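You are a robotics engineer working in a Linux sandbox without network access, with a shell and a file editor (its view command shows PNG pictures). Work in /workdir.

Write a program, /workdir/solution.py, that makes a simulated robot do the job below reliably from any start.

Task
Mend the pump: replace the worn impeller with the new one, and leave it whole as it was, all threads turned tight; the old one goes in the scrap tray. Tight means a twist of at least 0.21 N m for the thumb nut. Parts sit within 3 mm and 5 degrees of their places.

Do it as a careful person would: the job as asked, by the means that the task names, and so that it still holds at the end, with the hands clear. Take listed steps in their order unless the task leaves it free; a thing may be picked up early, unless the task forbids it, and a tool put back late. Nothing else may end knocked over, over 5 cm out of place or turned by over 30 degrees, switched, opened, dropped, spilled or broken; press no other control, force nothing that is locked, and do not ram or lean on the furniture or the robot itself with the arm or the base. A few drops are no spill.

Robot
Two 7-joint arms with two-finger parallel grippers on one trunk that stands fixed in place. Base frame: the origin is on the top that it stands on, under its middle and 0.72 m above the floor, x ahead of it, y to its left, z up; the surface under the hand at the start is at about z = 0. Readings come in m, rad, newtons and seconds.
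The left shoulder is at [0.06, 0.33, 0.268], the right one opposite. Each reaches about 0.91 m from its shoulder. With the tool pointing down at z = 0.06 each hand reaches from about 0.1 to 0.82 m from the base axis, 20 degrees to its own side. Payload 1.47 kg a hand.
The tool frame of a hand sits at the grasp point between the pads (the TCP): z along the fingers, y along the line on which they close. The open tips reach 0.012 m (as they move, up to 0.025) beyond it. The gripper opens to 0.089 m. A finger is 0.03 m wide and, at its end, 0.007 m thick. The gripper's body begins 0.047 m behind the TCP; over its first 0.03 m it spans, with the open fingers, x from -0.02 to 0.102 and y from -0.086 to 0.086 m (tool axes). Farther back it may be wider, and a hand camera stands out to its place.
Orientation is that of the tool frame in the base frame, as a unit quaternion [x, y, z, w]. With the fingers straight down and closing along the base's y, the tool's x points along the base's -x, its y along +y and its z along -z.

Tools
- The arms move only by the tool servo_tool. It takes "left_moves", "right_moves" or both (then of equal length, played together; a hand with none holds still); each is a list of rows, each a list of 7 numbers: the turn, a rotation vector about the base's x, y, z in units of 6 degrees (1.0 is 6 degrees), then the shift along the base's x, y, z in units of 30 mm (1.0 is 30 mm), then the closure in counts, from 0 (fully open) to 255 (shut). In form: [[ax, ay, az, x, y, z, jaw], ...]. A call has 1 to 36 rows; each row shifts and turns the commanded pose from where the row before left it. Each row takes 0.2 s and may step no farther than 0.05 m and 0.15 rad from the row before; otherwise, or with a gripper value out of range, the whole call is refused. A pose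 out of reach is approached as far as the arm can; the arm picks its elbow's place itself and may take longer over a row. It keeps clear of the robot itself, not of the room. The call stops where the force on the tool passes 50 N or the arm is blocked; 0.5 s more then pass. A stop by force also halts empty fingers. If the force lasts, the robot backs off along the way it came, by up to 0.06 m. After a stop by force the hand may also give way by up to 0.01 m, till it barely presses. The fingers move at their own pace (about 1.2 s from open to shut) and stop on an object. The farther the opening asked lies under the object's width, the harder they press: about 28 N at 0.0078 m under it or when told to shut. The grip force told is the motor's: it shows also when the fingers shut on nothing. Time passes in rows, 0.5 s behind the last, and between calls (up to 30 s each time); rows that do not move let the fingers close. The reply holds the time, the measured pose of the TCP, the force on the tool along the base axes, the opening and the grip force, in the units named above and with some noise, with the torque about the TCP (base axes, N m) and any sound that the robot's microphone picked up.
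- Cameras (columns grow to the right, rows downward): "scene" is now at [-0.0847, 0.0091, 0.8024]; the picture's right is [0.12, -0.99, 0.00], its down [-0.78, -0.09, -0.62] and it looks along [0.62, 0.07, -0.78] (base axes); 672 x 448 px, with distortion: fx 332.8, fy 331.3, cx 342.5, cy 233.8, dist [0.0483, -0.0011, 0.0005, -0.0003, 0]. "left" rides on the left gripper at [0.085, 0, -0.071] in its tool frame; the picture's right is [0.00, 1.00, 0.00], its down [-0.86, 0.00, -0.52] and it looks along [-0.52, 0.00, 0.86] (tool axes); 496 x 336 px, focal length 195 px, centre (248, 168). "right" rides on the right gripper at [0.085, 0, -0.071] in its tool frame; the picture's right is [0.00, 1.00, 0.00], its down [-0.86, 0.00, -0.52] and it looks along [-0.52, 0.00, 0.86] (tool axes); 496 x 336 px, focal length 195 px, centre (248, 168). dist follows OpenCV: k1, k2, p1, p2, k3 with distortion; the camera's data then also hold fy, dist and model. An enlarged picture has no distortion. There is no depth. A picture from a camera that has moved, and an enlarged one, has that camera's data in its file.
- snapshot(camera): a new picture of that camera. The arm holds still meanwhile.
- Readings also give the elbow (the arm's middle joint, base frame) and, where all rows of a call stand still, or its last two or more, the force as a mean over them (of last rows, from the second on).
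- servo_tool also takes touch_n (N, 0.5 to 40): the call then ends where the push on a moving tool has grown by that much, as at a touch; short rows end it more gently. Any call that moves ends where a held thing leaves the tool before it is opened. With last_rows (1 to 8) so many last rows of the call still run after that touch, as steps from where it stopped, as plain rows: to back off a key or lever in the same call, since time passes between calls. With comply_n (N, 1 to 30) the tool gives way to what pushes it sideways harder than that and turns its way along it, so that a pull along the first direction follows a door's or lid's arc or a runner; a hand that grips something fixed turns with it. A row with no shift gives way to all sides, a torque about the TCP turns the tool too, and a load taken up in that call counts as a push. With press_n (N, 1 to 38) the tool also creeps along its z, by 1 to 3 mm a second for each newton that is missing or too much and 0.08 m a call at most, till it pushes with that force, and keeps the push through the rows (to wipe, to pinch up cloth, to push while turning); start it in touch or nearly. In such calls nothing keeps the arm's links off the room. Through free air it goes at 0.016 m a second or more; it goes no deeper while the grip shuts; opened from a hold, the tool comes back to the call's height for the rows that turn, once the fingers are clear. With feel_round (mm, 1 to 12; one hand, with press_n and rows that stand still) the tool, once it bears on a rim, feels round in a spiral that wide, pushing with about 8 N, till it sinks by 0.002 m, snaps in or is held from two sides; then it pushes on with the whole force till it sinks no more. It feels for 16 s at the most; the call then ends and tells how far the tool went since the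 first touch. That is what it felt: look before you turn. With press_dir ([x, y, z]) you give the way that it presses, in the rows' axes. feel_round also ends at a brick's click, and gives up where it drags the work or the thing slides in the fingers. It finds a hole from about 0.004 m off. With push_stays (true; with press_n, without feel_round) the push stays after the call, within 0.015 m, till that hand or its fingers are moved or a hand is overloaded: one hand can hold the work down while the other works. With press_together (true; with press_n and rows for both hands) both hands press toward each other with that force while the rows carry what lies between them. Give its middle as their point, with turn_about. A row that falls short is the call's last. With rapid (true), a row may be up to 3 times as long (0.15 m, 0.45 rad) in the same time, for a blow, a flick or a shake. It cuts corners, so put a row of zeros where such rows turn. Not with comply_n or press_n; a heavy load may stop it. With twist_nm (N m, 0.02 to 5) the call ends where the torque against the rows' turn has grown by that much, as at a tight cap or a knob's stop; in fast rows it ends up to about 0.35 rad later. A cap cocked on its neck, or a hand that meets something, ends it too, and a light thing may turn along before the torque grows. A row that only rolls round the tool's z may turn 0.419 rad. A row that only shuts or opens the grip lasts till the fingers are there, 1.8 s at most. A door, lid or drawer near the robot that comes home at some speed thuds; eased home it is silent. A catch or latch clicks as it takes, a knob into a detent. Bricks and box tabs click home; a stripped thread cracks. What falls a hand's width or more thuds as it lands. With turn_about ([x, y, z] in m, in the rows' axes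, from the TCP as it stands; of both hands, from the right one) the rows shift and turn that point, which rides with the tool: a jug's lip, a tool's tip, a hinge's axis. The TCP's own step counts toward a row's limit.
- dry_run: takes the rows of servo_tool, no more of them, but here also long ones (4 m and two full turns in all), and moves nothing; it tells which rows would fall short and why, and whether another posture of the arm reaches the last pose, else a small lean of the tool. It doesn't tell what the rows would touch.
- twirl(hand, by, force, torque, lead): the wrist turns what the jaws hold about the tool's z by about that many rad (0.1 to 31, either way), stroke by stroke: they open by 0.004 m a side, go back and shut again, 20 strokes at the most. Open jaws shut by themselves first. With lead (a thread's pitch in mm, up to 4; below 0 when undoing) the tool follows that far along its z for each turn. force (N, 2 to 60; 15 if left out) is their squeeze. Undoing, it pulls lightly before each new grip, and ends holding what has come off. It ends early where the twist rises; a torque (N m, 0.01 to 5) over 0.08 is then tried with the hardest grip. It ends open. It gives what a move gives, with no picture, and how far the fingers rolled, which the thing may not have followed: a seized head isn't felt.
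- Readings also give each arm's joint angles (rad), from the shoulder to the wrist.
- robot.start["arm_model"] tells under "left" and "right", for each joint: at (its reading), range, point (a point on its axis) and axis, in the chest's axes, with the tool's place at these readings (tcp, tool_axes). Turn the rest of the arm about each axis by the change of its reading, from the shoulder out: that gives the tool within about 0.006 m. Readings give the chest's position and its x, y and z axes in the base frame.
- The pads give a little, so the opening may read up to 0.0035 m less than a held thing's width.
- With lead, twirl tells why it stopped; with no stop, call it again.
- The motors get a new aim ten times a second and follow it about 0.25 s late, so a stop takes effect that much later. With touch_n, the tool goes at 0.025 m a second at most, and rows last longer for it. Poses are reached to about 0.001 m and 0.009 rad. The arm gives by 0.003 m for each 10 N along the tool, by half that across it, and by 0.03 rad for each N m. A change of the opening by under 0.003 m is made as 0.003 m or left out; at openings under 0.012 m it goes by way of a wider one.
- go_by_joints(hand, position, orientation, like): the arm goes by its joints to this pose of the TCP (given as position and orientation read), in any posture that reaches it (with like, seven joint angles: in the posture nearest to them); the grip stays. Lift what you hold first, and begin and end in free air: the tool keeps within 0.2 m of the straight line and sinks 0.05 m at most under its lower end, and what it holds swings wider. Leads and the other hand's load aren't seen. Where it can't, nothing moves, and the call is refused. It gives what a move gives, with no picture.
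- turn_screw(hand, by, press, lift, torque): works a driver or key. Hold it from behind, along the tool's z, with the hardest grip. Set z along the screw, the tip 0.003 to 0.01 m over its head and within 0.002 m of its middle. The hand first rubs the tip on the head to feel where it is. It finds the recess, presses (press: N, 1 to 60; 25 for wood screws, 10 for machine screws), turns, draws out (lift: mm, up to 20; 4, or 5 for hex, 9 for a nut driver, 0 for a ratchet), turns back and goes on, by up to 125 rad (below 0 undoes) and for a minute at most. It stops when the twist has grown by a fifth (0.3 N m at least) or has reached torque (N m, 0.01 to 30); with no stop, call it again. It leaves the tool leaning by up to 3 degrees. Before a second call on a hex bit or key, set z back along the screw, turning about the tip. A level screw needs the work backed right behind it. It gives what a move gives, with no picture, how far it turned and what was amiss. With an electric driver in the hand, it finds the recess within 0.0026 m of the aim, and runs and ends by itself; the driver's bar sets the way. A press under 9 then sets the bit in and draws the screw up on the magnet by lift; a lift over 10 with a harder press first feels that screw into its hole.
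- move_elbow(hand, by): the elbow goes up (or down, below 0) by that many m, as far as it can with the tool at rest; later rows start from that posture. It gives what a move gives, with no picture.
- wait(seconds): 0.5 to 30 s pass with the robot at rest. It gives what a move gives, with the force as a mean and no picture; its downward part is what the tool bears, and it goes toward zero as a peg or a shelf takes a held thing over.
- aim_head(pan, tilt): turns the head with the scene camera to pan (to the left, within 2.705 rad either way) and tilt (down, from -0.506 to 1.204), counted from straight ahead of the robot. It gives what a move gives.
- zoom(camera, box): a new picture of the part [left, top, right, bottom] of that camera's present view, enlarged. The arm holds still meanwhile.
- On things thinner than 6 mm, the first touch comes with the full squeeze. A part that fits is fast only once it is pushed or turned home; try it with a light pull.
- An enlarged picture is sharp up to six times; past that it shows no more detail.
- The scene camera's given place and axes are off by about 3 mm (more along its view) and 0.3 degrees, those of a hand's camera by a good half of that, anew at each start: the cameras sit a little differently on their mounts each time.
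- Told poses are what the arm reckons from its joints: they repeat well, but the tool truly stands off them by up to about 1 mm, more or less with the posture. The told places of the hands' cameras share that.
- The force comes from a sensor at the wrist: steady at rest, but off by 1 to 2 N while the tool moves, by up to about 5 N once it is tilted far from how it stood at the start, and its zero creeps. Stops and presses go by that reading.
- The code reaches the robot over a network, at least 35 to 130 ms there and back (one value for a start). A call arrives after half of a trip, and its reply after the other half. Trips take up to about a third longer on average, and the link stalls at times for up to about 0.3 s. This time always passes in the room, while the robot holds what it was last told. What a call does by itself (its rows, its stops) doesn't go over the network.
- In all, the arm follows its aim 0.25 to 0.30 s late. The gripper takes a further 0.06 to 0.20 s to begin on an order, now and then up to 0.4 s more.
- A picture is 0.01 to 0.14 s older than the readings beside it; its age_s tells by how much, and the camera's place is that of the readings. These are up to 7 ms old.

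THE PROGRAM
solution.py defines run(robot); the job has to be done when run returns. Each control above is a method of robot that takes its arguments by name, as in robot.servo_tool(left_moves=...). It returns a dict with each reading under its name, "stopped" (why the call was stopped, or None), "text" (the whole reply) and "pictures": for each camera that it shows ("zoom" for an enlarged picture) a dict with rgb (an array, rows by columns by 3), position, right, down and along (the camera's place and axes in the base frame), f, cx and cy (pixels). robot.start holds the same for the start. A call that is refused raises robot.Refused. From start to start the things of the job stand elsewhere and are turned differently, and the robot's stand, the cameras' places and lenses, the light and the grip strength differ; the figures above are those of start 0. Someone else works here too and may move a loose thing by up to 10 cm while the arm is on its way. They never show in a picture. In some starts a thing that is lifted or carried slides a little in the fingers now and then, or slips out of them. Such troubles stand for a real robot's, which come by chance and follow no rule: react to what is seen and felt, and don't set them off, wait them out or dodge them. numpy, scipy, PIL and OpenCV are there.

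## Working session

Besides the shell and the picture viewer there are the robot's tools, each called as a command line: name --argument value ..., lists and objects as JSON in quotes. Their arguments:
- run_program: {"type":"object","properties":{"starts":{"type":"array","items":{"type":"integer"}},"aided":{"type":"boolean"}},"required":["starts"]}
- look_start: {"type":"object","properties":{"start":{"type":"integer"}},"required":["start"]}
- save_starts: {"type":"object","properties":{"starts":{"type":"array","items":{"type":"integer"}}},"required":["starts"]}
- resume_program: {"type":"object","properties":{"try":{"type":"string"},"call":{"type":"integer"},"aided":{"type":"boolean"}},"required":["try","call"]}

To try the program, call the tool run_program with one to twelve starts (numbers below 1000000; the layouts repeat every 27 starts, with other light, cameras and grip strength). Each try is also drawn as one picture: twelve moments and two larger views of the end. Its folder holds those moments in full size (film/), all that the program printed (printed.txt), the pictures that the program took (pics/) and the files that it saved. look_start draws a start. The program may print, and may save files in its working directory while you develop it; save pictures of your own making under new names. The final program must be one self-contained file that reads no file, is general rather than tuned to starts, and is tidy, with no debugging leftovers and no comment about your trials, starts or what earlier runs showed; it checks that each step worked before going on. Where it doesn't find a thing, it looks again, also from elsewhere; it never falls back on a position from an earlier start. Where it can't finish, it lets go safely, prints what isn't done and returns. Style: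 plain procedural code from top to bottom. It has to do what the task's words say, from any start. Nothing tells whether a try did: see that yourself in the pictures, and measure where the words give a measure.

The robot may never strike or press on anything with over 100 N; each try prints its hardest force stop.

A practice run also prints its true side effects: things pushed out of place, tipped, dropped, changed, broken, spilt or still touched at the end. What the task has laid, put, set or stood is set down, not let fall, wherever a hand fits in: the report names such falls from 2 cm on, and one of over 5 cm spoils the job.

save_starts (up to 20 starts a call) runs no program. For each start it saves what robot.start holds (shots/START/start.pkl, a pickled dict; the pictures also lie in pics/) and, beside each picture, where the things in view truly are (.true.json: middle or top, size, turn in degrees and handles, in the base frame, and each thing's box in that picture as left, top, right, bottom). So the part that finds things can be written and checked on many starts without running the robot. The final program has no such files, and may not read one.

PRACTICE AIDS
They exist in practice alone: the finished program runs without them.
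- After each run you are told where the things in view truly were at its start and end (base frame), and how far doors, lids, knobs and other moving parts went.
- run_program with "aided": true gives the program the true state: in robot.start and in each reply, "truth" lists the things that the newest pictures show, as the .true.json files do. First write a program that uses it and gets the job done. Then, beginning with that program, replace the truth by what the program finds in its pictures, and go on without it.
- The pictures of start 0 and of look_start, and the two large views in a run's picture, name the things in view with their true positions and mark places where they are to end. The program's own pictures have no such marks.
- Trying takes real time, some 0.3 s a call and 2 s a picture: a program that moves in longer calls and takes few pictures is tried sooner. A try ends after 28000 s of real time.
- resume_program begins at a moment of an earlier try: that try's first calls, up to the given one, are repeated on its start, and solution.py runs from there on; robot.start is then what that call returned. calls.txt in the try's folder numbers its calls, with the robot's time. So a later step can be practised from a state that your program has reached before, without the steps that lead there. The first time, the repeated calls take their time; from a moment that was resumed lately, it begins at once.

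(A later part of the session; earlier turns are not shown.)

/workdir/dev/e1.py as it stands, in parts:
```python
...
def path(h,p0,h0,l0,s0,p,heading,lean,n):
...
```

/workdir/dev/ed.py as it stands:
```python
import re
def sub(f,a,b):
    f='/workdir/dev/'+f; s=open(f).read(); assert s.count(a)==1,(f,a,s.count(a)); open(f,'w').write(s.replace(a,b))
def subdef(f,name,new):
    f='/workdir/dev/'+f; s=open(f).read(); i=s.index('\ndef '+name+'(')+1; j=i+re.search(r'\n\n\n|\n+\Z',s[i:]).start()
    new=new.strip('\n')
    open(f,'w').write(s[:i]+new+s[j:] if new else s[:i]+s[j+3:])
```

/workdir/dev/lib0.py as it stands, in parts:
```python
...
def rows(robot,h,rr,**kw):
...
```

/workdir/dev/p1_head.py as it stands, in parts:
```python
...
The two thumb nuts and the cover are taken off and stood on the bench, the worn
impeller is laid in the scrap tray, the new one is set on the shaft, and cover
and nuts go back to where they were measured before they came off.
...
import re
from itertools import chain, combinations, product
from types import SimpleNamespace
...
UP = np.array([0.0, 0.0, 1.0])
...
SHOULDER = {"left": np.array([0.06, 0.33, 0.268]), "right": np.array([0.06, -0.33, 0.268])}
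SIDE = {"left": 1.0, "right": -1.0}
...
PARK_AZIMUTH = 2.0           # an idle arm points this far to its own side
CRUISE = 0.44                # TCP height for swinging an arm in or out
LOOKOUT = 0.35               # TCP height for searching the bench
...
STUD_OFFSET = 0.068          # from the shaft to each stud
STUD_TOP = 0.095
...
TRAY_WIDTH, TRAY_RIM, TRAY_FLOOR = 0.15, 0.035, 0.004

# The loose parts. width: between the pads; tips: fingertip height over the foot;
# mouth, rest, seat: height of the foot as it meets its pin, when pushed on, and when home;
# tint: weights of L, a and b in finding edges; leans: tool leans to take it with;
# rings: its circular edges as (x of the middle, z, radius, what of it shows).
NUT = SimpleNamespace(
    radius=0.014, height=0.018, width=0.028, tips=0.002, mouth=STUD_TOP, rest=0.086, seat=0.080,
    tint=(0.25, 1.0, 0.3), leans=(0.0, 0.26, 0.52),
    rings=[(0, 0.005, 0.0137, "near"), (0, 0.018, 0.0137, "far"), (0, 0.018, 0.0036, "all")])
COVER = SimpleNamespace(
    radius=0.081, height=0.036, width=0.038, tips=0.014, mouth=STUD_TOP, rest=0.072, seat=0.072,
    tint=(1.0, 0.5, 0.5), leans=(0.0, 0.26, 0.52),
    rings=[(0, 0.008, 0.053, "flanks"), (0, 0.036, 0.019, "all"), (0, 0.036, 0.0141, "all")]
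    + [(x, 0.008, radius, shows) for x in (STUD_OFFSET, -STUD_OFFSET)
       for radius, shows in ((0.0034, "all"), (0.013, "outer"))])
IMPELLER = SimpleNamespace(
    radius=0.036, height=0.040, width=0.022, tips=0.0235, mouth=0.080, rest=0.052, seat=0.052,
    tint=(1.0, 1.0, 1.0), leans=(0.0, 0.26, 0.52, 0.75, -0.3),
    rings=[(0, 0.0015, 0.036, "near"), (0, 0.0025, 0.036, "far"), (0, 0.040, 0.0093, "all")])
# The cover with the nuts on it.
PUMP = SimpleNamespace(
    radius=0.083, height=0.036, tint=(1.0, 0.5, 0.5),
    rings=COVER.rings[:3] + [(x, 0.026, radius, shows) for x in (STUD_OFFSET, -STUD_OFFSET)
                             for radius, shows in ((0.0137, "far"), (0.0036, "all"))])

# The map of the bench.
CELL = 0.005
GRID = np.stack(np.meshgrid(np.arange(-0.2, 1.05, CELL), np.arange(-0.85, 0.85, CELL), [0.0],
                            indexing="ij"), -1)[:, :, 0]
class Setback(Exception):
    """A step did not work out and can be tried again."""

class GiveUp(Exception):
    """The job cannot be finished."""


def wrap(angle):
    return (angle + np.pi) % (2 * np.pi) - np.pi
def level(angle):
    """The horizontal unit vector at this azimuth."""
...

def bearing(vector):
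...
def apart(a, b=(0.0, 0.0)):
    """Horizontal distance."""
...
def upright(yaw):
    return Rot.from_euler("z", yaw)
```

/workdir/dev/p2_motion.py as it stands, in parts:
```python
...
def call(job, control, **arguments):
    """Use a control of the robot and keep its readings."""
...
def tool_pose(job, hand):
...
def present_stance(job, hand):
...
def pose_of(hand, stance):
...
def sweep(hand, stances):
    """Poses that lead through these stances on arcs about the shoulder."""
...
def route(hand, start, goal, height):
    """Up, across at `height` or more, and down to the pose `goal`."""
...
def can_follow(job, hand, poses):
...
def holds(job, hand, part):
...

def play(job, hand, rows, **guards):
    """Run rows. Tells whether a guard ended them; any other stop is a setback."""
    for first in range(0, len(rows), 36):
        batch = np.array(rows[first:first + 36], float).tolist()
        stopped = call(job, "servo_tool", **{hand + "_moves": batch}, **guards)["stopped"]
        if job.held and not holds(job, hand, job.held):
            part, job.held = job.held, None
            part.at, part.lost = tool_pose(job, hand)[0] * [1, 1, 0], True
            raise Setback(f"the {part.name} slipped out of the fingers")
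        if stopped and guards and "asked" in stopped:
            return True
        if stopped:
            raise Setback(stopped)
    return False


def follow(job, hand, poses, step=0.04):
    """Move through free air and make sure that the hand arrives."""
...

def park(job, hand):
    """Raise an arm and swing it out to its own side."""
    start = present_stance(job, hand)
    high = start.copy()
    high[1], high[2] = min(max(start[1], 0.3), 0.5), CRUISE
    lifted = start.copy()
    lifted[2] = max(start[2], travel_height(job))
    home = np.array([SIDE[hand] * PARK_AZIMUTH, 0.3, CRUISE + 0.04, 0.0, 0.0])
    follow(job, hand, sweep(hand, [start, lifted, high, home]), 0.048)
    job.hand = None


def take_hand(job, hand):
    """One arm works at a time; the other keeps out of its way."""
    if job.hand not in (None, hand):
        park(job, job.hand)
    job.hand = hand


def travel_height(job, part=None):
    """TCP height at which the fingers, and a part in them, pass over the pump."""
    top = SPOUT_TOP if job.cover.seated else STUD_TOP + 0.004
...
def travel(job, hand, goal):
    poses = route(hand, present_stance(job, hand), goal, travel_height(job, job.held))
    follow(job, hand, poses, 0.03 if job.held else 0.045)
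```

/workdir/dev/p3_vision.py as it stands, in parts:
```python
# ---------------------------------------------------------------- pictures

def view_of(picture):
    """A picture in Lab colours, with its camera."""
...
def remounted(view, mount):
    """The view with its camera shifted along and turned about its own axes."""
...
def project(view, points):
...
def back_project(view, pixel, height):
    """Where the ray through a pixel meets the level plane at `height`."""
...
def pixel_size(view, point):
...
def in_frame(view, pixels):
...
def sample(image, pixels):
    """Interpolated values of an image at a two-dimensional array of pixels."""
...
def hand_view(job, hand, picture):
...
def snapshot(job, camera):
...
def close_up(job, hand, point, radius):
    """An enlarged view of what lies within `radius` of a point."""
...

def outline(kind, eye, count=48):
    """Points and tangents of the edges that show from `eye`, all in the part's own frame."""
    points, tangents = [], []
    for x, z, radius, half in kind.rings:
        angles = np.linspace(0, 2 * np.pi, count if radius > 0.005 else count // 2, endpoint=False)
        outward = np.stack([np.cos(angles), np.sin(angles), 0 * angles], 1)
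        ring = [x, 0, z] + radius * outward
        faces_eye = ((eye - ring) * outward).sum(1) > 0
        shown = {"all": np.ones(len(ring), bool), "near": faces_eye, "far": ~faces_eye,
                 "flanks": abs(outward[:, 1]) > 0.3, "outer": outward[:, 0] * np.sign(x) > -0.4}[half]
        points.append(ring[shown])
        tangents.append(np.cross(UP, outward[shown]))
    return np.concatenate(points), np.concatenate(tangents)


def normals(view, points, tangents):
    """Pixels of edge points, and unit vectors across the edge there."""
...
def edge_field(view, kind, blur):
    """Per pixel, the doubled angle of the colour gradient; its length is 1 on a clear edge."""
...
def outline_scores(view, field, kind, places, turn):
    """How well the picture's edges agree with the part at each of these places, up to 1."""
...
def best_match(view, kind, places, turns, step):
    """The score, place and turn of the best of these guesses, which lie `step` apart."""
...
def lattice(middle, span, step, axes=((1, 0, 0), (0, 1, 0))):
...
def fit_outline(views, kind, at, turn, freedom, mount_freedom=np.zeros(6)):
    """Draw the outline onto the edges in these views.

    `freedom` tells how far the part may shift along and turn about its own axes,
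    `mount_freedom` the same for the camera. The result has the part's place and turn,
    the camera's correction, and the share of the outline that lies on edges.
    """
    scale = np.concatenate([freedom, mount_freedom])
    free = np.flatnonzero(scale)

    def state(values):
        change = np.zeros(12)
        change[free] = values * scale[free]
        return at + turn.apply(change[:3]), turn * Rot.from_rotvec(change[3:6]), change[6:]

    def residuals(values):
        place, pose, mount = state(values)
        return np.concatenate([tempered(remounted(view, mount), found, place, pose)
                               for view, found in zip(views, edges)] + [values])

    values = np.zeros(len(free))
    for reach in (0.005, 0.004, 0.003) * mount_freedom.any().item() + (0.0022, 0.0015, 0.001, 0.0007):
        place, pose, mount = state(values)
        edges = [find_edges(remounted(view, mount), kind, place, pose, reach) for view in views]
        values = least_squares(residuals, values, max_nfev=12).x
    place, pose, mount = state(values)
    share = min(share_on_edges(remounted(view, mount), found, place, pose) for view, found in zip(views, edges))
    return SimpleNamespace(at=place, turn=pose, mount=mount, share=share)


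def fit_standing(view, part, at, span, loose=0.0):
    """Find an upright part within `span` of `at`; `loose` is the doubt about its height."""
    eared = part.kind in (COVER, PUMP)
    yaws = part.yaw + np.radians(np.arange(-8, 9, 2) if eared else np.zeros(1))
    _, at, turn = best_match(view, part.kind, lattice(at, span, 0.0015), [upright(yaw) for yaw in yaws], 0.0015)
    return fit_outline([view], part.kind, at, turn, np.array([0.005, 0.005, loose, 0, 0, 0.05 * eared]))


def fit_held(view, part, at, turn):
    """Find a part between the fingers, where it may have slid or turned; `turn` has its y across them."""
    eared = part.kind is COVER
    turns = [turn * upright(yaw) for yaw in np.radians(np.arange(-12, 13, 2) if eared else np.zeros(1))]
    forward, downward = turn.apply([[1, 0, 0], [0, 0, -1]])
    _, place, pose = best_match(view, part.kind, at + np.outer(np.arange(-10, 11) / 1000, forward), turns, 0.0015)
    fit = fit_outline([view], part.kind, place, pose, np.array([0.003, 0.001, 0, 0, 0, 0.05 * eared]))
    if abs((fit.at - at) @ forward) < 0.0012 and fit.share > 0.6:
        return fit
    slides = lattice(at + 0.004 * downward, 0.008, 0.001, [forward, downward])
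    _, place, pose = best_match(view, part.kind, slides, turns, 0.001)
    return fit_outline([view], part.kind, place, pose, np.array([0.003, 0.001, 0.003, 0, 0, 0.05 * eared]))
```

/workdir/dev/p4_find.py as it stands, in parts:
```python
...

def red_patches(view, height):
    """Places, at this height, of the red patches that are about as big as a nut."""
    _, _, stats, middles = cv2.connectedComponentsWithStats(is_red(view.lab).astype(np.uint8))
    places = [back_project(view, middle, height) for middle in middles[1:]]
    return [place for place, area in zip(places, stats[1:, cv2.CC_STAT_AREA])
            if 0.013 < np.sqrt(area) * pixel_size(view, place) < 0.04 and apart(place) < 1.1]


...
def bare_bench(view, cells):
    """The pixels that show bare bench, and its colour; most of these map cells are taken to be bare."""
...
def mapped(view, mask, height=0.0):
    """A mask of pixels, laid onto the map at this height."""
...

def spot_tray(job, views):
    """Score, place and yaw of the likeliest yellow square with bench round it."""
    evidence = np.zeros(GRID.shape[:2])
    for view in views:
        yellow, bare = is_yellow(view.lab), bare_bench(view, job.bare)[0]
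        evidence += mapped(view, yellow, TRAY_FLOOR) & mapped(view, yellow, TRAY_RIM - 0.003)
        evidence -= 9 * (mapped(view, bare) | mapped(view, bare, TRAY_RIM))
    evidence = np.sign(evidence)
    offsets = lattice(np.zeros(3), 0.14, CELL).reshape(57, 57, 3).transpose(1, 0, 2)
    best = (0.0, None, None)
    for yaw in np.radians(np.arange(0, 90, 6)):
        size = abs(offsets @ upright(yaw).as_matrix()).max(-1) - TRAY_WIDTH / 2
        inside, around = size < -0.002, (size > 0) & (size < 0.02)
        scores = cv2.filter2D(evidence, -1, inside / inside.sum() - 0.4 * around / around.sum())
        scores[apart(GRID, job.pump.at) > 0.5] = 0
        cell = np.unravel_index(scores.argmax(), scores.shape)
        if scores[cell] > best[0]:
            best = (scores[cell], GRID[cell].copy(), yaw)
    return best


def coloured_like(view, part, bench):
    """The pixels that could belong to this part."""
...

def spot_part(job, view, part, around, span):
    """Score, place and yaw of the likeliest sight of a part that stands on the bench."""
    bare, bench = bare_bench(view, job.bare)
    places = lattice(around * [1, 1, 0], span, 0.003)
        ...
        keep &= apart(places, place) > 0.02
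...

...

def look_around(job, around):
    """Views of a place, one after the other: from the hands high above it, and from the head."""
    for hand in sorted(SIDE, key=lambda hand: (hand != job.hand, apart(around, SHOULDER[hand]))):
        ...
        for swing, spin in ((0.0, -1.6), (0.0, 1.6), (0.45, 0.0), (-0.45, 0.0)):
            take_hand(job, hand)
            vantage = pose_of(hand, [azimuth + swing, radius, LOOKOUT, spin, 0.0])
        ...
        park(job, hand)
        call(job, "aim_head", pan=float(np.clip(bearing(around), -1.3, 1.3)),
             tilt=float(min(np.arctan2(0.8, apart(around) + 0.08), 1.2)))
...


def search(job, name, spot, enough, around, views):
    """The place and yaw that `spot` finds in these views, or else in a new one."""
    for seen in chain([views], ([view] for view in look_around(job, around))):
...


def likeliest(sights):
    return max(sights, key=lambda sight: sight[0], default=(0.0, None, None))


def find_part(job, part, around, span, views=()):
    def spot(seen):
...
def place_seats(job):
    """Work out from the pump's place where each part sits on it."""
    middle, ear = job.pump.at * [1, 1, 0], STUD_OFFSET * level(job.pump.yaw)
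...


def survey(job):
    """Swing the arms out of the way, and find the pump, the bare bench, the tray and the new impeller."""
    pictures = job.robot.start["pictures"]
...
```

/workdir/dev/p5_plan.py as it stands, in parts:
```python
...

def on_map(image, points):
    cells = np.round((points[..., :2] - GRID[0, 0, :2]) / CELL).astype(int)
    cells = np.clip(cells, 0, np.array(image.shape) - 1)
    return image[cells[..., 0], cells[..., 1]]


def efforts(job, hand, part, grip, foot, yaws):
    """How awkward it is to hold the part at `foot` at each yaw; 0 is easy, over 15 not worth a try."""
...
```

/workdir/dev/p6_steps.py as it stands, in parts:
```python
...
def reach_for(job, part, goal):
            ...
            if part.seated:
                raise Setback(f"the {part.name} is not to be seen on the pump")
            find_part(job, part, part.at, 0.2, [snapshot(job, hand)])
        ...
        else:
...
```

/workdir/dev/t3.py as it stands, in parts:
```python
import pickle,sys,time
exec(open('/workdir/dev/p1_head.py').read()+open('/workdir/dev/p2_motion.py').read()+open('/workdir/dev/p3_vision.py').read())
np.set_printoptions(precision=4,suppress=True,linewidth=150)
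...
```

```bash
cd /workdir; grep -l "out of reach" runs/017_*/log.txt; for s in 9 25 53 2 5 19 4 13 21; do echo "$s: probes $(awk '/ held /{n=0} /touch_n.: 4/{n++} /push_on/{printf n" "}' runs/017_start$s/log.txt) | $(grep -h "calibrated" runs/017_start$s/log.txt | sed 's/.*calibrated//' | tr '\n' ' ')"; done; grep -h "twirl\|twist_nm" runs/017_start{9,5,4}/log.txt | cut -c1-150; grep -h "heard" runs/017_*/log.txt | grep -v "left the tool" | cut -c1-200 | head
cp -r dev dev_v1
python3 - <<'E'
import sys; sys.path.insert(0,'/workdir/dev')
from ed import *
# ---- head
sub('p1_head.py','from itertools import chain, combinations, product','from itertools import chain, combinations, islice, product')
sub('p1_head.py','''# The loose parts. width: between the pads; tips: fingertip height over the foot;
# mouth, rest, seat: height of the foot as it meets its pin, when pushed on, and when home;
# tint: weights of L, a and b in finding edges; leans: tool leans to take it with;
# rings: its circular edges as (x of the middle, z, radius, what of it shows).
NUT = SimpleNamespace(
    radius=0.014, height=0.018, width=0.028, tips=0.002, mouth=STUD_TOP, rest=0.086, seat=0.080,
    tint=(0.25, 1.0, 0.3), leans=(0.0, 0.26, 0.52),
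    rings=[(0, 0.005, 0.0137, "near"), (0, 0.018, 0.0137, "far"), (0, 0.018, 0.0036, "all")])
COVER = SimpleNamespace(
    radius=0.081, height=0.036, width=0.038, tips=0.014, mouth=STUD_TOP, rest=0.072, seat=0.072,
    tint=(1.0, 0.5, 0.5), leans=(0.0, 0.26, 0.52),
    rings=[(0, 0.008, 0.053, "flanks"), (0, 0.036, 0.019, "all"), (0, 0.036, 0.0141, "all")]
    + [(x, 0.008, radius, shows) for x in (STUD_OFFSET, -STUD_OFFSET)
       for radius, shows in ((0.0034, "all"), (0.013, "outer"))])
IMPELLER = SimpleNamespace(
    radius=0.036, height=0.040, width=0.022, tips=0.0235, mouth=0.080, rest=0.052, seat=0.052,
    tint=(1.0, 1.0, 1.0), leans=(0.0, 0.26, 0.52, 0.75, -0.3),
    rings=[(0, 0.0015, 0.036, "near"), (0, 0.0025, 0.036, "far"), (0, 0.040, 0.0093, "all")])
# The cover with the nuts on it.
PUMP = SimpleNamespace(
    radius=0.083, height=0.036, tint=(1.0, 0.5, 0.5),
    rings=COVER.rings[:3] + [(x, 0.026, radius, shows) for x in (STUD_OFFSET, -STUD_OFFSET)
                             for radius, shows in ((0.0137, "far"), (0.0036, "all"))])
''','''# The loose parts. width: between the pads; tips, waist: height over the foot of the fingertips
# and of the point that they pinch; leans: tool leans to take the part with;
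# mouth, rest, seat: height of the foot as it meets its pin, when pushed on, and when home;
# tint: weights of L, a and b in finding edges;
# rings: its circular edges as (x of the middle, z, radius, what of it shows).
NUT = SimpleNamespace(
    radius=0.014, height=0.018, width=0.028, tips=0.002, waist=0.009, leans=(0.0, 0.26, 0.52),
    mouth=STUD_TOP, rest=0.086, seat=0.080, tint=(0.25, 1.0, 0.3),
    rings=[(0, 0.005, 0.0137, "near"), (0, 0.018, 0.0137, "far"), (0, 0.018, 0.0036, "top"),
           (0, 0.0, 0.009, "bottom"), (0, 0.0, 0.0036, "bottom")])
IMPELLER = SimpleNamespace(
    radius=0.036, height=0.040, width=0.022, tips=0.0235, waist=0.035, leans=(0.0, 0.26, 0.52, 0.75, -0.3),
    mouth=0.080, rest=0.052, seat=0.052, tint=(1.0, 1.0, 1.0),
    rings=[(0, 0.0015, 0.036, "near"), (0, 0.0025, 0.036, "far"), (0, 0.040, 0.0093, "top")])
# The cover: without its ears, whole, and with the nuts on it.
PLATE = SimpleNamespace(
    tint=(1.0, 0.5, 0.5), rings=[(0, 0.008, 0.053, "flanks"), (0, 0.036, 0.019, "top"), (0, 0.036, 0.0141, "top")])
COVER = SimpleNamespace(
    radius=0.081, height=0.036, width=0.038, tips=0.014, waist=0.028, leans=(0.0, 0.26, 0.52),
    mouth=STUD_TOP, rest=0.072, seat=0.072, tint=PLATE.tint,
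    rings=PLATE.rings + [(x, 0.008, radius, shows) for x in (STUD_OFFSET, -STUD_OFFSET)
                         for radius, shows in ((0.0034, "top"), (0.013, "outer"))])
PUMP = SimpleNamespace(
    tint=PLATE.tint,
    rings=PLATE.rings + [(x, 0.026, radius, shows) for x in (STUD_OFFSET, -STUD_OFFSET)
                         for radius, shows in ((0.0137, "far"), (0.0036, "top"))])
''')
sub('p1_head.py','''class GiveUp(Exception):
    """The job cannot be finished."""


''','')
sub('p1_head.py','''    return Rot.from_euler("z", yaw)
''','''    return Rot.from_euler("z", yaw)


def yaw_of(turn):
    return bearing(turn.apply([1, 0, 0]))


def tilt_of(turn):
    return np.arccos(np.clip(turn.apply(UP)[2], -1, 1))
''')
# ---- motion
subdef('p2_motion.py','play','''
def play(job, hand, rows, **guards):
    """Run rows. Tells whether a guard ended them; any other stop is a setback."""
    for first in range(0, len(rows), 36):
        batch = np.array(rows[first:first + 36], float).tolist()
        reply = call(job, "servo_tool", **{hand + "_moves": batch}, **guards)
        if job.held and not holds(job, hand, job.held):
            part, job.held = job.held, None
            part.at, part.lost, part.seated = tool_pose(job, hand)[0] * [1, 1, 0], True, False
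            raise Setback(f"the {part.name} slipped out of the fingers")
        if guards and "asked" in (reply["stopped"] or ""):
            return True
        if reply["stopped"] or "out of reach" in reply["text"]:
            raise Setback(reply["stopped"] or f"the {hand} hand fell short")
    return False
''')
subdef('p2_motion.py','park','''
def park(job, hand):
    """Raise an arm and swing it out to its own side."""
    start = present_stance(job, hand)
    lifted = np.maximum(start, [-np.inf, 0, travel_height(job), -np.inf, -np.inf])
    home = np.array([SIDE[hand] * PARK_AZIMUTH, 0.35, CRUISE + 0.02, 0.0, 0.0])
    for swing, radius in ((0.0, 0.5), (0.0, 0.38), (0.3, 0.42), (0.6, 0.42), (0.0, 0.6)):
        high = np.array([start[0] + SIDE[hand] * swing, np.clip(start[1], 0.3, radius), CRUISE, start[3], 0.0])
        poses = sweep(hand, [start, lifted, high, home])
        if can_follow(job, hand, poses):
            break
    follow(job, hand, poses, 0.048)
    job.hand = None
''')
subdef('p2_motion.py','take_hand','''
def take_hand(job, hand):
    """One arm works at a time; the other keeps out of its way. Each goes by its own measure of the pump."""
    if job.hand not in (None, hand):
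        park(job, job.hand)
    job.hand = hand
    if hand in job.pump_seen:
        place_pump(job, job.pump_seen[hand])
''')
sub('p2_motion.py','0.03 if job.held else 0.045','0.02 if job.held else 0.045')
# ---- vision
subdef('p3_vision.py','outline','''
def outline(kind, eye, count=48):
    """Points and tangents of the edges that show from `eye`, all in the part's own frame."""
    points, tangents = [], []
    for x, z, radius, shows in kind.rings:
        angles = np.linspace(0, 2 * np.pi, count if radius > 0.005 else count // 2, endpoint=False)
        outward = np.stack([np.cos(angles), np.sin(angles), 0 * angles], 1)
        ring = [x, 0, z] + radius * outward
        above = np.full(len(ring), eye[2] > z)
        near = (((eye - ring) * outward).sum(1) > 0) == above
        shown = {"top": above, "bottom": ~above, "near": near, "far": ~near,
                 "flanks": abs(outward[:, 1]) > 0.3, "outer": outward[:, 0] * np.sign(x) > -0.4}[shows]
        points.append(ring[shown])
        tangents.append(np.cross(UP, outward[shown]))
    return np.concatenate(points), np.concatenate(tangents)
''')
sub('p3_vision.py','''    `freedom` tells how far the part may shift along and turn about its own axes,
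    `mount_freedom` the same for the camera. The''','''    `freedom` tells how far the part may shift along and turn about the base's axes,
    `mount_freedom` the same for the camera and its own axes. The''')
sub('p3_vision.py','''The result has the part's place and turn,
    the camera's correction, and the share of the outline that lies on edges.''','''The result has the part's place
    and turn, the camera's correction, and the share of the outline that lies on edges.''')
sub('p3_vision.py','return at + turn.apply(change[:3]), turn * Rot.from_rotvec(change[3:6]), change[6:]','return at + change[:3], Rot.from_rotvec(change[3:6]) * turn, change[6:]')
subdef('p3_vision.py','fit_standing','''
def fit_resting(view, kind, at, turn, span):
    """Find a part within `span` of `at`, at that height and turned about as given."""
    turnable = kind in (COVER, PUMP) or np.sin(tilt_of(turn)) > 0.5
    turns = [upright(yaw) * turn for yaw in np.radians(np.arange(-8, 9, 2) if turnable else np.zeros(1))]
    _, at, turn = best_match(view, kind, lattice(at, span, 0.0015), turns, 0.0015)
    return fit_outline([view], kind, at, turn, np.array([0.005, 0.005, 0, 0, 0, 0.05 * turnable]))
''')
sub('p3_vision.py','np.array([0.003, 0.001, 0, 0, 0, 0.05 * eared])','np.array([0.003, 0.003, 0, 0, 0, 0.05 * eared])')
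sub('p3_vision.py','np.array([0.003, 0.001, 0.003, 0, 0, 0.05 * eared])','np.array([0.003, 0.003, 0.003, 0, 0, 0.05 * eared])')
E
cat > dev/p4b.txt <<'E'
def vantages(job, hand, around):
    """Take a hand, high over the bench, to one place after another from where it sees `around`."""
    offset = around - SHOULDER[hand]
    azimuth, radius = np.clip(bearing(offset), -1.6, 1.6), np.clip(apart(offset), 0.3, 0.52)
    for swing, farther, spin in ((-0.2, 0.0, -1.6), (0.2, 0.0, 1.6), (0.0, 0.08, 0.0), (0.0, -0.08, -2.5 * SIDE[hand])):
        take_hand(job, hand)
        vantage = pose_of(hand, [azimuth + swing, max(radius + farther, 0.3), LOOKOUT, spin, 0.0])
        poses = route(hand, present_stance(job, hand), vantage, LOOKOUT)
        if can_follow(job, hand, poses):
            job.jaw[hand] = 0.0
            follow(job, hand, poses)
            yield hand


def hands_for(job, place):
    """Both hands, first the one at work unless the place is far from it."""
    return sorted(SIDE, key=lambda hand: max(apart(place, SHOULDER[hand]), 0.6) - 0.05 * (hand == job.hand))


def look_around(job, around):
    """Views of a place, one after the other: from the hands high above it, and from the head."""
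    for hand in hands_for(job, around):
        for _ in vantages(job, hand, around):
            yield snapshot(job, hand)
        park(job, hand)
        call(job, "aim_head", pan=float(np.clip(bearing(around), -1.3, 1.3)),
             tilt=float(min(np.arctan2(0.8, apart(around) + 0.08), 1.2)))
        yield snapshot(job, "scene")


def search(job, name, spot, enough, around, views):
    """The place and yaw that `spot` finds in these views, or else in a new one."""
    for seen in chain([views], ([view] for view in look_around(job, around))):
        score, at, yaw = spot(seen)
        if score >= enough:
            return at, yaw
    raise Setback(f"the {name} is not to be seen")


def find_tray(job, views):
    at, job.tray.yaw = search(job, "scrap tray", lambda seen: spot_tray(job, seen), 0.55, job.pump.at, views)
    job.tray.at = at + TRAY_FLOOR * UP


def in_tray(job, at, margin=0.0):
    return abs(upright(job.tray.yaw).inv().apply(at - job.tray.at)[:2]).max() < TRAY_WIDTH / 2 - margin


def place_pump(job, pump):
    """Work out from the pump's place where each part sits on it."""
    job.pump = pump
    ear = STUD_OFFSET * level(pump.yaw)
    for part, offset in zip(job.parts, (ear, -ear, 0, 0, 0)):
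        part.seat[:] = pump.at * [1, 1, 0] + offset + part.kind.seat * UP


def survey(job):
    """Swing the arms out of the way, and find the pump, the bare bench, the tray and the new impeller."""
    pictures = job.robot.start["pictures"]
    views = [view_of(pictures["scene"])] + [hand_view(job, hand, pictures[hand]) for hand in SIDE]
    for hand in SIDE:
        park(job, hand)
    views.append(snapshot(job, "scene"))
    at, job.cover.yaw = search(job, "pump", spot_pump, 0.45, np.array([0.4, 0.0, 0.0]), views)
    place_pump(job, SimpleNamespace(at=at, yaw=job.cover.yaw))
    job.bare = abs(apart(GRID, at) - 0.17) < 0.07
    job.bare = np.any([mapped(view, bare_bench(view, job.bare)[0]) for view in views], axis=0)
    find_tray(job, views)
    job.new.at, _ = search(job, job.new.name, lambda seen: spot_part(job, seen, job.new, at, 0.4), 0.8, at, views)
    known = (apart(GRID, at) < 0.13) | (apart(GRID, job.tray.at) < 0.125) | (apart(GRID, job.new.at) < 0.07)
    job.headroom = CELL * ndimage.distance_transform_edt(ndimage.binary_closing(job.bare | known, iterations=3))


# ---------------------------------------------------------------- finding a part that fell or was moved

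def waist_places(job, views, part, around):
    """Places near `around` where both views show the colour that the part's middle has."""
    step = 0.002 if part.kind is NUT else 0.003
    places = lattice(around * [1, 1, 0], 0.08, step) + np.arange(0.005, 0.14, step)[:, None, None] * UP
    depth = np.ones(places.shape[:2])
    for view in views:
        def blurred(mask, size):
            return cv2.GaussianBlur(mask.astype(np.float32), (0, 0), size / pixel_size(view, around))

        bench = bare_bench(view, job.bare)[1]
        if part.kind is COVER:
            inlet = view.lab[..., 0] < 0.7 * bench[0]
            inside = 1.3 * (blurred(inlet, 0.004) - blurred(inlet, 0.018))
        else:
            inside = blurred(coloured_like(view, part, bench), 0.004)
        pixels = project(view, places)
        depth = np.minimum(depth, sample(inside, pixels) * in_frame(view, pixels))
    for other in job.parts:
        if other is not part and other.kind is part.kind and not other.lost:
            depth[np.linalg.norm(places - other.at - other.kind.waist * UP, axis=-1) < 1.6 * other.kind.radius] = 0
    places = places[depth > 0.55]
    return places[::1 + len(places) // 12000]


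def fit_lying(job, views, part, around):
    """Find a part in two views, whichever way it lies. Gives None if nothing has its colour."""
    waists = waist_places(job, views, part, around)
    if len(waists) == 0:
        return None
    shape, waist = (PLATE, COVER.height) if part.kind is COVER else (part.kind, part.kind.waist)
    fields = [edge_field(view, shape, max(1.0, 0.06 * part.kind.width / pixel_size(view, around))) for view in views]
    guesses = []
    for tilt in np.radians(np.arange(0, 181, 15) if part.kind is NUT else np.arange(0, 81, 10)):
        for yaw in np.linspace(0, 2 * np.pi, max(1, round(24 * np.sin(tilt))), endpoint=False):
            turn = Rot.from_euler("ZY", [yaw, tilt])
            places = waists - turn.apply(waist * UP)
            scores = np.array([outline_scores(view, field, shape, places, turn) for view, field in zip(views, fields)])
            guesses.append((scores.max(1).sum(), places[scores.sum(0).argmax()], turn))
    fits = []
    for _, at, turn in sorted(guesses, key=lambda guess: -guess[0])[:6]:
        fit = fit_outline(views, shape, at, turn, np.array([0.005, 0.005, 0.005, 0.1, 0.1, 0.1]),
                          np.array([0.001, 0.001, 0, 0, 0, 0]))
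        if part.kind is COVER:
            turns = [fit.turn * upright(yaw) for yaw in np.radians(np.arange(0, 180, 2))]
            fit.turn = best_match(remounted(views[0], fit.mount), COVER, fit.at[None], turns, 0.003)[2]
        fits.append(fit)
    return max(fits, key=lambda fit: fit.share)


def examine(job, part, around):
    """Look at a place from several sides; gives the part's place and turn if it lies there, else None."""
    views = []
    for hand in islice(chain(*[vantages(job, hand, around) for hand in hands_for(job, around)]), 4):
        view = close_up(job, hand, around * [1, 1, 0] + 0.04 * UP, part.kind.radius + 0.07)
        for other in views:
            fit = fit_lying(job, [other, view], part, around)
            if fit and fit.share > 0.55:
                return fit
        views.append(view)
    return None


def stray_nuts(job, view, nut):
    """Places of red patches on the bench, other than the other nut, the nearest first."""
    known = [other.at + NUT.waist * UP for other in job.nuts if other is not nut and not other.lost]
    bare = ndimage.binary_dilation(job.bare | (job.headroom > 0), iterations=8)
    places = [place for place in red_patches(view, NUT.waist) if on_map(bare, place)
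              and all(apart(back_project(view, project(view, place), at[2]), at) > 0.02 for at in known)]
    return sorted(places, key=lambda place: apart(place, nut.at))


def locate(job, part):
    """The place and turn of a part that is not where it was."""
    examined = []
    for view in look_around(job, part.at):
        if part.kind is not NUT:
            score, at, yaw = spot_part(job, [view], part, part.at, 0.3)
            if score >= 0.8:
                return SimpleNamespace(at=at, turn=upright(yaw))
        for place in stray_nuts(job, view, part) if part.kind is NUT else [part.at]:
            if all(apart(place, other) > 0.04 for other in examined):
                examined.append(place)
                fit = examine(job, part, place)
                if fit:
                    return fit
    raise Setback(f"the {part.name} is not to be seen")


E
python3 - <<'E'
import sys; sys.path.insert(0,'/workdir/dev')
from ed import *
s=open('/workdir/dev/p4_find.py').read()
s=s[:s.index('def look_around(')]+open('/workdir/dev/p4b.txt').read()
s=s.replace('def red_patches(','''def likeliest(sights):
    return max(sights, key=lambda sight: sight[0], default=(0.0, None, None))


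def red_patches(''',1)
s=s.replace('''def spot_tray(''','''def on_map(image, points):
    cells = np.round((points[..., :2] - GRID[0, 0, :2]) / CELL).astype(int)
    cells = np.clip(cells, 0, np.array(image.shape) - 1)
    return image[cells[..., 0], cells[..., 1]]


def spot_tray(''',1)
open('/workdir/dev/p4_find.py','w').write(s)
subdef('p5_plan.py','on_map','')
subdef('p4_find.py','spot_part','''
def share_of(view, mask, points):
    """For each row of points, the share of them that the mask covers."""
    chunks = np.array_split(project(view, points), 1 + len(points) // 10000)
    return np.concatenate([sample(mask.astype(np.float32), chunk).mean(1) for chunk in chunks])


def spot_part(job, views, part, around, span):
    """Score, place and yaw of the likeliest sight of a part that stands on the bench."""
    kind, sights = part.kind, []
    free = lattice(around * [1, 1, 0], span, 0.003)
    free = free[apart(free, job.pump.at) > 0.07]
    for place in part.not_at + [other.at for other in job.parts if other is not part and not other.lost]:
        free = free[apart(free, place) > 0.02]
    circle = np.array([level(angle) for angle in np.arange(12) * np.pi / 6]) * min(kind.radius, 0.05)
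    body = np.concatenate([0.7 * circle + 0.3 * kind.height * UP, 0.15 * circle + kind.height * UP])
    for view in views:
        places = free[in_frame(view, project(view, free))]
        if len(places) == 0:
            continue
        bare, bench = bare_bench(view, job.bare)
        coloured = share_of(view, coloured_like(view, part, bench), places[:, None] + body)
        alone = share_of(view, bare, places[:, None] + circle * (1.3 + 0.015 / kind.radius))
        looks = 0.3 * np.minimum(coloured / 0.6, 1) + 0.2 * np.minimum(alone / 0.4, 1) - 0.2
        likely = np.argsort(-looks)[:max((looks > 0.1).sum(), 1)]
        shape = PLATE if kind is COVER else kind
        field = edge_field(view, kind, max(0.8, 0.0016 / pixel_size(view, around)))
        scores = outline_scores(view, field, shape, places[likely], upright(0.0)) + looks[likely]
        at, turn = places[likely[scores.argmax()]], upright(0.0)
        if kind is COVER:
            turns = [upright(yaw) for yaw in np.radians(np.arange(0, 180, 3))]
            _, at, turn = best_match(view, COVER, lattice(at, 0.006, 0.002), turns, 0.003)
        sights.append((scores.max(), at, yaw_of(turn)))
    return likeliest(sights)
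''')
E
```

```text
runs/017_start7/log.txt
9: probes 1 1 1 1  |  [0.7, -0.4, 1.0, -1.0, 0.1, -0.1] at [449.9, 60.1, 72.0] yaw 179.96 share 0.89 
25: probes 1 1 1 1  |  [2.0, 1.1, -1.3, -1.5, -0.1, -0.5] at [500.1, 60.3, 72.0] yaw 179.97 share 0.97  [-1.4, -2.7, 2.5, 0.6, -0.5, 0.0] at [481.2, 228.0, 0.0] yaw -30.00 share 0.90 
53: probes 1 1 1 3  |  [-1.5, 0.2, 2.7, 0.1, -1.2, -0.4] at [449.3, 60.0, 72.0] yaw -179.94 share 0.94 
2: probes 1 1 3 6  |  [1.1, 0.6, 0.7, -4.4, 0.6, 0.0] at [240.5, 49.8, 72.0] yaw 89.97 share 0.94 
5: probes 1 1 3 3  |  [2.2, 0.1, 2.0, 0.9, 0.7, -0.1] at [395.5, -169.3, 72.0] yaw 134.99 share 0.98  [2.3, -0.5, -0.4, -1.4, 0.6, -0.1] at [684.4, -242.3, 0.0] yaw 30.00 share 0.90 
19: probes 1 2 1 1  |  [1.5, -2.6, -0.4, -2.6, 0.1, -0.3] at [550.5, 60.3, 72.0] yaw 180.00 share 0.93 
4: probes 1 1 1 3  |  [-0.9, 1.4, -2.5, -0.9, -1.0, -0.4] at [312.2, 254.2, 72.0] yaw -135.03 share 0.96  [1.9, 0.2, -3.3, -1.2, 0.7, 0.0] at [311.6, 253.1, 72.0] yaw -134.82 share 0.91 
13: probes 1 1 1 1  |  [-0.4, 2.1, -2.5, -2.0, -1.6, -0.9] at [239.9, 50.3, 72.0] yaw 89.99 share 0.91 
21: probes 1 1 3 3  |  [1.9, 0.8, -1.2, 0.9, 0.9, 0.1] at [549.8, 59.8, 72.0] yaw -179.90 share 0.95 
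[ 454.9 #216]    stop {'twist_nm': 0.15}  [382.2, 60.4, 106.9] [-0.1, 2.1, 0.0] -0.31 0.0268 
[ 469.4 #218] twirl 0.32 fingers rolled: 0.017 | strokes: 2 | stopped: the twist at the wrist rose to the torque asked for
[ 557.2 #254]    stop {'twist_nm': 0.15}  [518.3, 61.0, 106.2] [-0.7, 2.5, 0.2] -0.14 0.0272 
[ 571.9 #256] twirl 0.32 fingers rolled: 0.017 | strokes: 2 | stopped: the twist at the wrist rose to the torque asked for
[ 481.9 #243]    stop {'twist_nm': 0.15}  [346.9, -121.4, 106.2] [1.6, -1.2, 0.1] -0.11 0.0276 
[ 497.3 #245] twirl 0.32 fingers rolled: 0.175 | strokes: 2 | stopped: the twist at the wrist rose to the torque asked for
[ 592.6 #290]    stop {'twist_nm': 0.15}  [443.3, -217.7, 106.0] [0.3, 0.3, -0.1] -0.26 0.0268 
[ 609.1 #292] twirl 0.32 fingers rolled: 0.122 | strokes: 2 | stopped: the twist at the wrist rose to the torque asked for
[ 467.8 #236]    stop {'twist_nm': 0.15}  [263.3, 206.3, 106.8] [-2.2, -0.9, 0.9] 0.0 0.0272 
[ 484.5 #238] twirl 0.32 fingers rolled: 0.471 | strokes: 2 | stopped: the twist at the wrist rose to the torque asked for
[ 547.4 #273]    note {'twist_nm': 0.15} None [360.2, 302.7, 106.2] [1.8, 9.1, -0.4] 0.01 0.0275 
[ 557.0 #275]    note {'twist_nm': 0.15} None [359.1, 302.2, 106.8] [2.9, 11.9, -0.2] 0.02 0.0269 
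[ 566.7 #277]    note {'twist_nm': 0.15} None [360.8, 302.4, 106.7] [4.4, 17.0, 0.1] 0.0 0.0272 
[ 576.7 #279]    note {'twist_nm': 0.15} None [359.9, 302.7, 107.0] [5.3, 18.0, -0.6] 0.01 0.0269 
[ 587.2 #281]    note {'twist_nm': 0.15} None [360.3, 302.7, 106.7] [7.4, 23.3, -0.3] 0.0 0.0272 
[ 597.4 #283]    note {'twist_nm': 0.15} None [357.5, 302.1, 107.0] [0.3, 24.7, 3.4] 0.03 0.0272 
[ 605.1 #285]    stop {'twist_nm': 0.15}  [354.9, 300.5, 106.4] [-0.6, 0.1, -0.5] 0.02 0.0272 
[ 626.5 #287] twirl 0.32 fingers rolled: 3.997 | strokes: 3
[ 634.5 #292]    stop {'twist_nm': 0.15}  [359.4, 303.0, 107.4] [0.1, 0.7, -0.1] -0.14 0.0272 
[ 650.0 #294] twirl 0.28 fingers rolled: 0.175 | strokes: 2 | stopped: the twist at the wrist rose to the torque asked for
```

```bash
cd /workdir; grep -c "" dev/p*.py; grep -n "^def " dev/p4_find.py | cut -c1-60 | tr '\n' ' '; echo; for s in 21 2 53 19; do echo "-- $s"; awk '/ held (thumb|pump)/{f=1} f{print} /push_on/{f=0}' runs/017_start$s/log.txt | grep -v "dry:" | sed 's/^\[[^]]*\]//' | cut -c1-130 | tail -12; done
```

```text
dev/p1_head.py:114
dev/p2_motion.py:186
dev/p3_vision.py:249
dev/p4_find.py:284
dev/p5_plan.py:123
dev/p6_steps.py:368
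3:def likeliest(sights): 7:def red_patches(view, height): 15:def spot_pump(views): 27:def bare_bench(view, cells): 44:def mapped(view, mask, height=0.0): 50:def on_map(image, points): 56:def spot_tray(job, views): 77:def coloured_like(view, part, bench): 87:def share_of(view, mask, points): 93:def spot_part(job, views, part, around, span): 122:def vantages(job, hand, around): 136:def hands_for(job, place): 141:def look_around(job, around): 152:def search(job, name, spot, enough, around, views): 161:def find_tray(job, views): 166:def in_tray(job, at, margin=0.0): 170:def place_pump(job, pump): 178:def survey(job): 197:def waist_places(job, views, part, around): 221:def fit_lying(job, views, part, around): 246:def examine(job, part, around): 259:def stray_nuts(job, view, nut): 268:def locate(job, part): 
-- 21
    stop {'touch_n': 4}  [549.7, 60.4, 110.8] [0.3, 0.1, 0.9] 0.0 0.0379 
   push_on ('pump cover', 'off seat', [0.5, 0.7, -0.3], [0.3, 0.1, 0.9])
   held thumb nut v022 slid [-0.4, -0.4, -0.0] [0. 0.] share 1.00 err [-1.5, -1.1, -0.3] true tilt 1 yaw 139.0
    stop {'touch_n': 4}  [481.6, 59.9, 119.2] [-0.1, 0.4, 0.6] -0.02 0.0271 
    stop {'touch_n': 4}  [482.9, 62.5, 121.1] [0.5, 0.3, 0.6] -0.01 0.0271 
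    stop {'touch_n': 4}  [481.2, 59.9, 113.0] [0.8, 3.4, 0.7] -0.02 0.0271 
   push_on ('thumb nut', 'off seat', [-0.7, -0.5, 5.7], [0.8, 3.4, 0.7])
   held thumb nut v025 slid [-0.4, -0.3, -0.0] [-0. -0.] share 0.98 err [-0.6, -0.8, -0.4] true tilt 0 yaw 140.0
    stop {'touch_n': 4}  [618.0, 60.2, 118.6] [-0.1, 0.1, 0.7] -0.01 0.0276 
    stop {'touch_n': 4}  [619.8, 61.7, 120.5] [0.3, 0.3, 0.9] -0.01 0.0276 
    stop {'touch_n': 4}  [617.2, 59.6, 112.5] [0.4, 1.5, 1.6] -0.03 0.0276 
   push_on ('thumb nut', 'off seat', [-0.9, -0.5, 5.7], [0.4, 1.5, 1.6])
-- 2
    stop {'touch_n': 4}  [240.5, 118.9, 119.6] [-0.2, -0.2, 0.2] -0.01 0.0279 
    stop {'touch_n': 4}  [240.6, 120.8, 121.2] [-0.2, 0.0, 0.6] 0.0 0.0279 
    stop {'touch_n': 4}  [239.8, 118.0, 113.2] [-0.1, 3.5, -0.2] 0.03 0.0279 
   push_on ('thumb nut', 'off seat', [-0.8, -0.8, 6.0], [-0.1, 3.5, -0.2])
   held thumb nut v024 slid [-0.3, -0.4, 0.0] [0. 0.] share 0.97 err [0.3, 0.2, 0.7] true tilt 0 yaw -109.0
    stop {'touch_n': 4}  [240.0, -18.0, 118.4] [-0.4, 0.0, -0.1] -0.01 0.0279 
    stop {'touch_n': 4}  [241.4, -16.2, 120.7] [-0.6, 0.0, 0.6] 0.0 0.0279 
    stop {'touch_n': 4}  [239.9, -19.0, 117.8] [-0.4, 3.2, -1.1] 0.0 0.0279 
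    stop {'touch_n': 4}  [239.3, -17.9, 118.2] [0.9, -1.8, -0.3] -0.01 0.0279 
    stop {'touch_n': 4}  [242.1, -19.6, 120.5] [-0.3, -0.3, 0.4] 0.0 0.0279 
    stop {'touch_n': 4}  [239.8, -18.5, 112.6] [0.3, -0.3, 0.6] -0.01 0.0279 
   push_on ('thumb nut', 'off seat', [-0.6, -0.2, 6.1], [0.3, -0.3, 0.6])
-- 53
   held pump cover v017 slid [0.5, 0.3, -0.0] [-0. -0.] share 0.90 err [-1.4, -0.2, 0.5] true tilt 0 yaw -180.0
    stop {'touch_n': 4}  [449.9, 59.4, 111.0] [-0.8, 0.5, 0.6] 0.08 0.0382 
   push_on ('pump cover', 'off seat', [0.1, -0.6, -0.2], [-0.8, 0.5, 0.6])
   held thumb nut v020 slid [-0.5, -1.2, -0.0] [-0. -0.] share 0.94 err [-1.0, 0.2, 0.2] true tilt 0 yaw 124.0
    stop {'touch_n': 4}  [381.8, 60.2, 113.7] [0.6, 0.1, 0.2] 0.01 0.0281 
   push_on ('thumb nut', 'off seat', [0.3, 0.7, 6.2], [0.6, 0.1, 0.2])
   held thumb nut v023 slid [-2.0, -0.8, -0.8] [0. 0.] share 0.98 err [-0.9, 1.0, -0.7] true tilt 0 yaw 123.0
    stop {'touch_n': 4}  [519.0, 58.7, 118.3] [-0.1, 0.0, -0.4] 0.0 0.0274 
    stop {'touch_n': 4}  [520.6, 57.1, 121.0] [-0.2, -0.4, 0.4] 0.01 0.0274 
    stop {'touch_n': 4}  [518.7, 59.4, 112.9] [0.4, -0.7, 0.7] 0.0 0.0274 
   push_on ('thumb nut', 'off seat', [-0.5, 1.2, 5.1], [0.4, -0.7, 0.7])
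-- 19
   held pump cover v017 slid [0.7, -0.5, 0.0] [ 0. -0.] share 0.88 err [0.2, 0.0, 0.0] true tilt 0 yaw -180.0
    stop {'touch_n': 4}  [551.5, 60.3, 130.0] [-0.5, -0.2, -0.8] 0.02 0.0381 
    stop {'touch_n': 4}  [550.3, 60.5, 110.9] [-0.6, -0.6, 1.0] -0.04 0.0381 
   push_on ('pump cover', 'off seat', [-0.9, 0.2, -0.0], [-0.6, -0.6, 1.0])
   held thumb nut v020 slid [0.5, -0.3, 0.0] [0. 0.] share 1.00 err [0.1, -0.3, 0.5] true tilt 0 yaw 139.0
    stop {'touch_n': 4}  [481.9, 59.3, 113.0] [-0.5, 0.3, 0.4] 0.02 0.0272 
   push_on ('thumb nut', 'off seat', [-0.3, -0.4, 6.0], [-0.5, 0.3, 0.4])
   held thumb nut v023 slid [-0.2, 0.4, 0.0] [0. 0.] share 0.92 err [1.1, 0.9, 1.1] true tilt 0 yaw 141.0
    stop {'touch_n': 4}  [618.4, 60.0, 113.1] [-0.6, -0.5, 0.4] -0.02 0.0275 
   push_on ('thumb nut', 'off seat', [-0.1, -0.2, 5.9], [-0.6, -0.5, 0.4])
```

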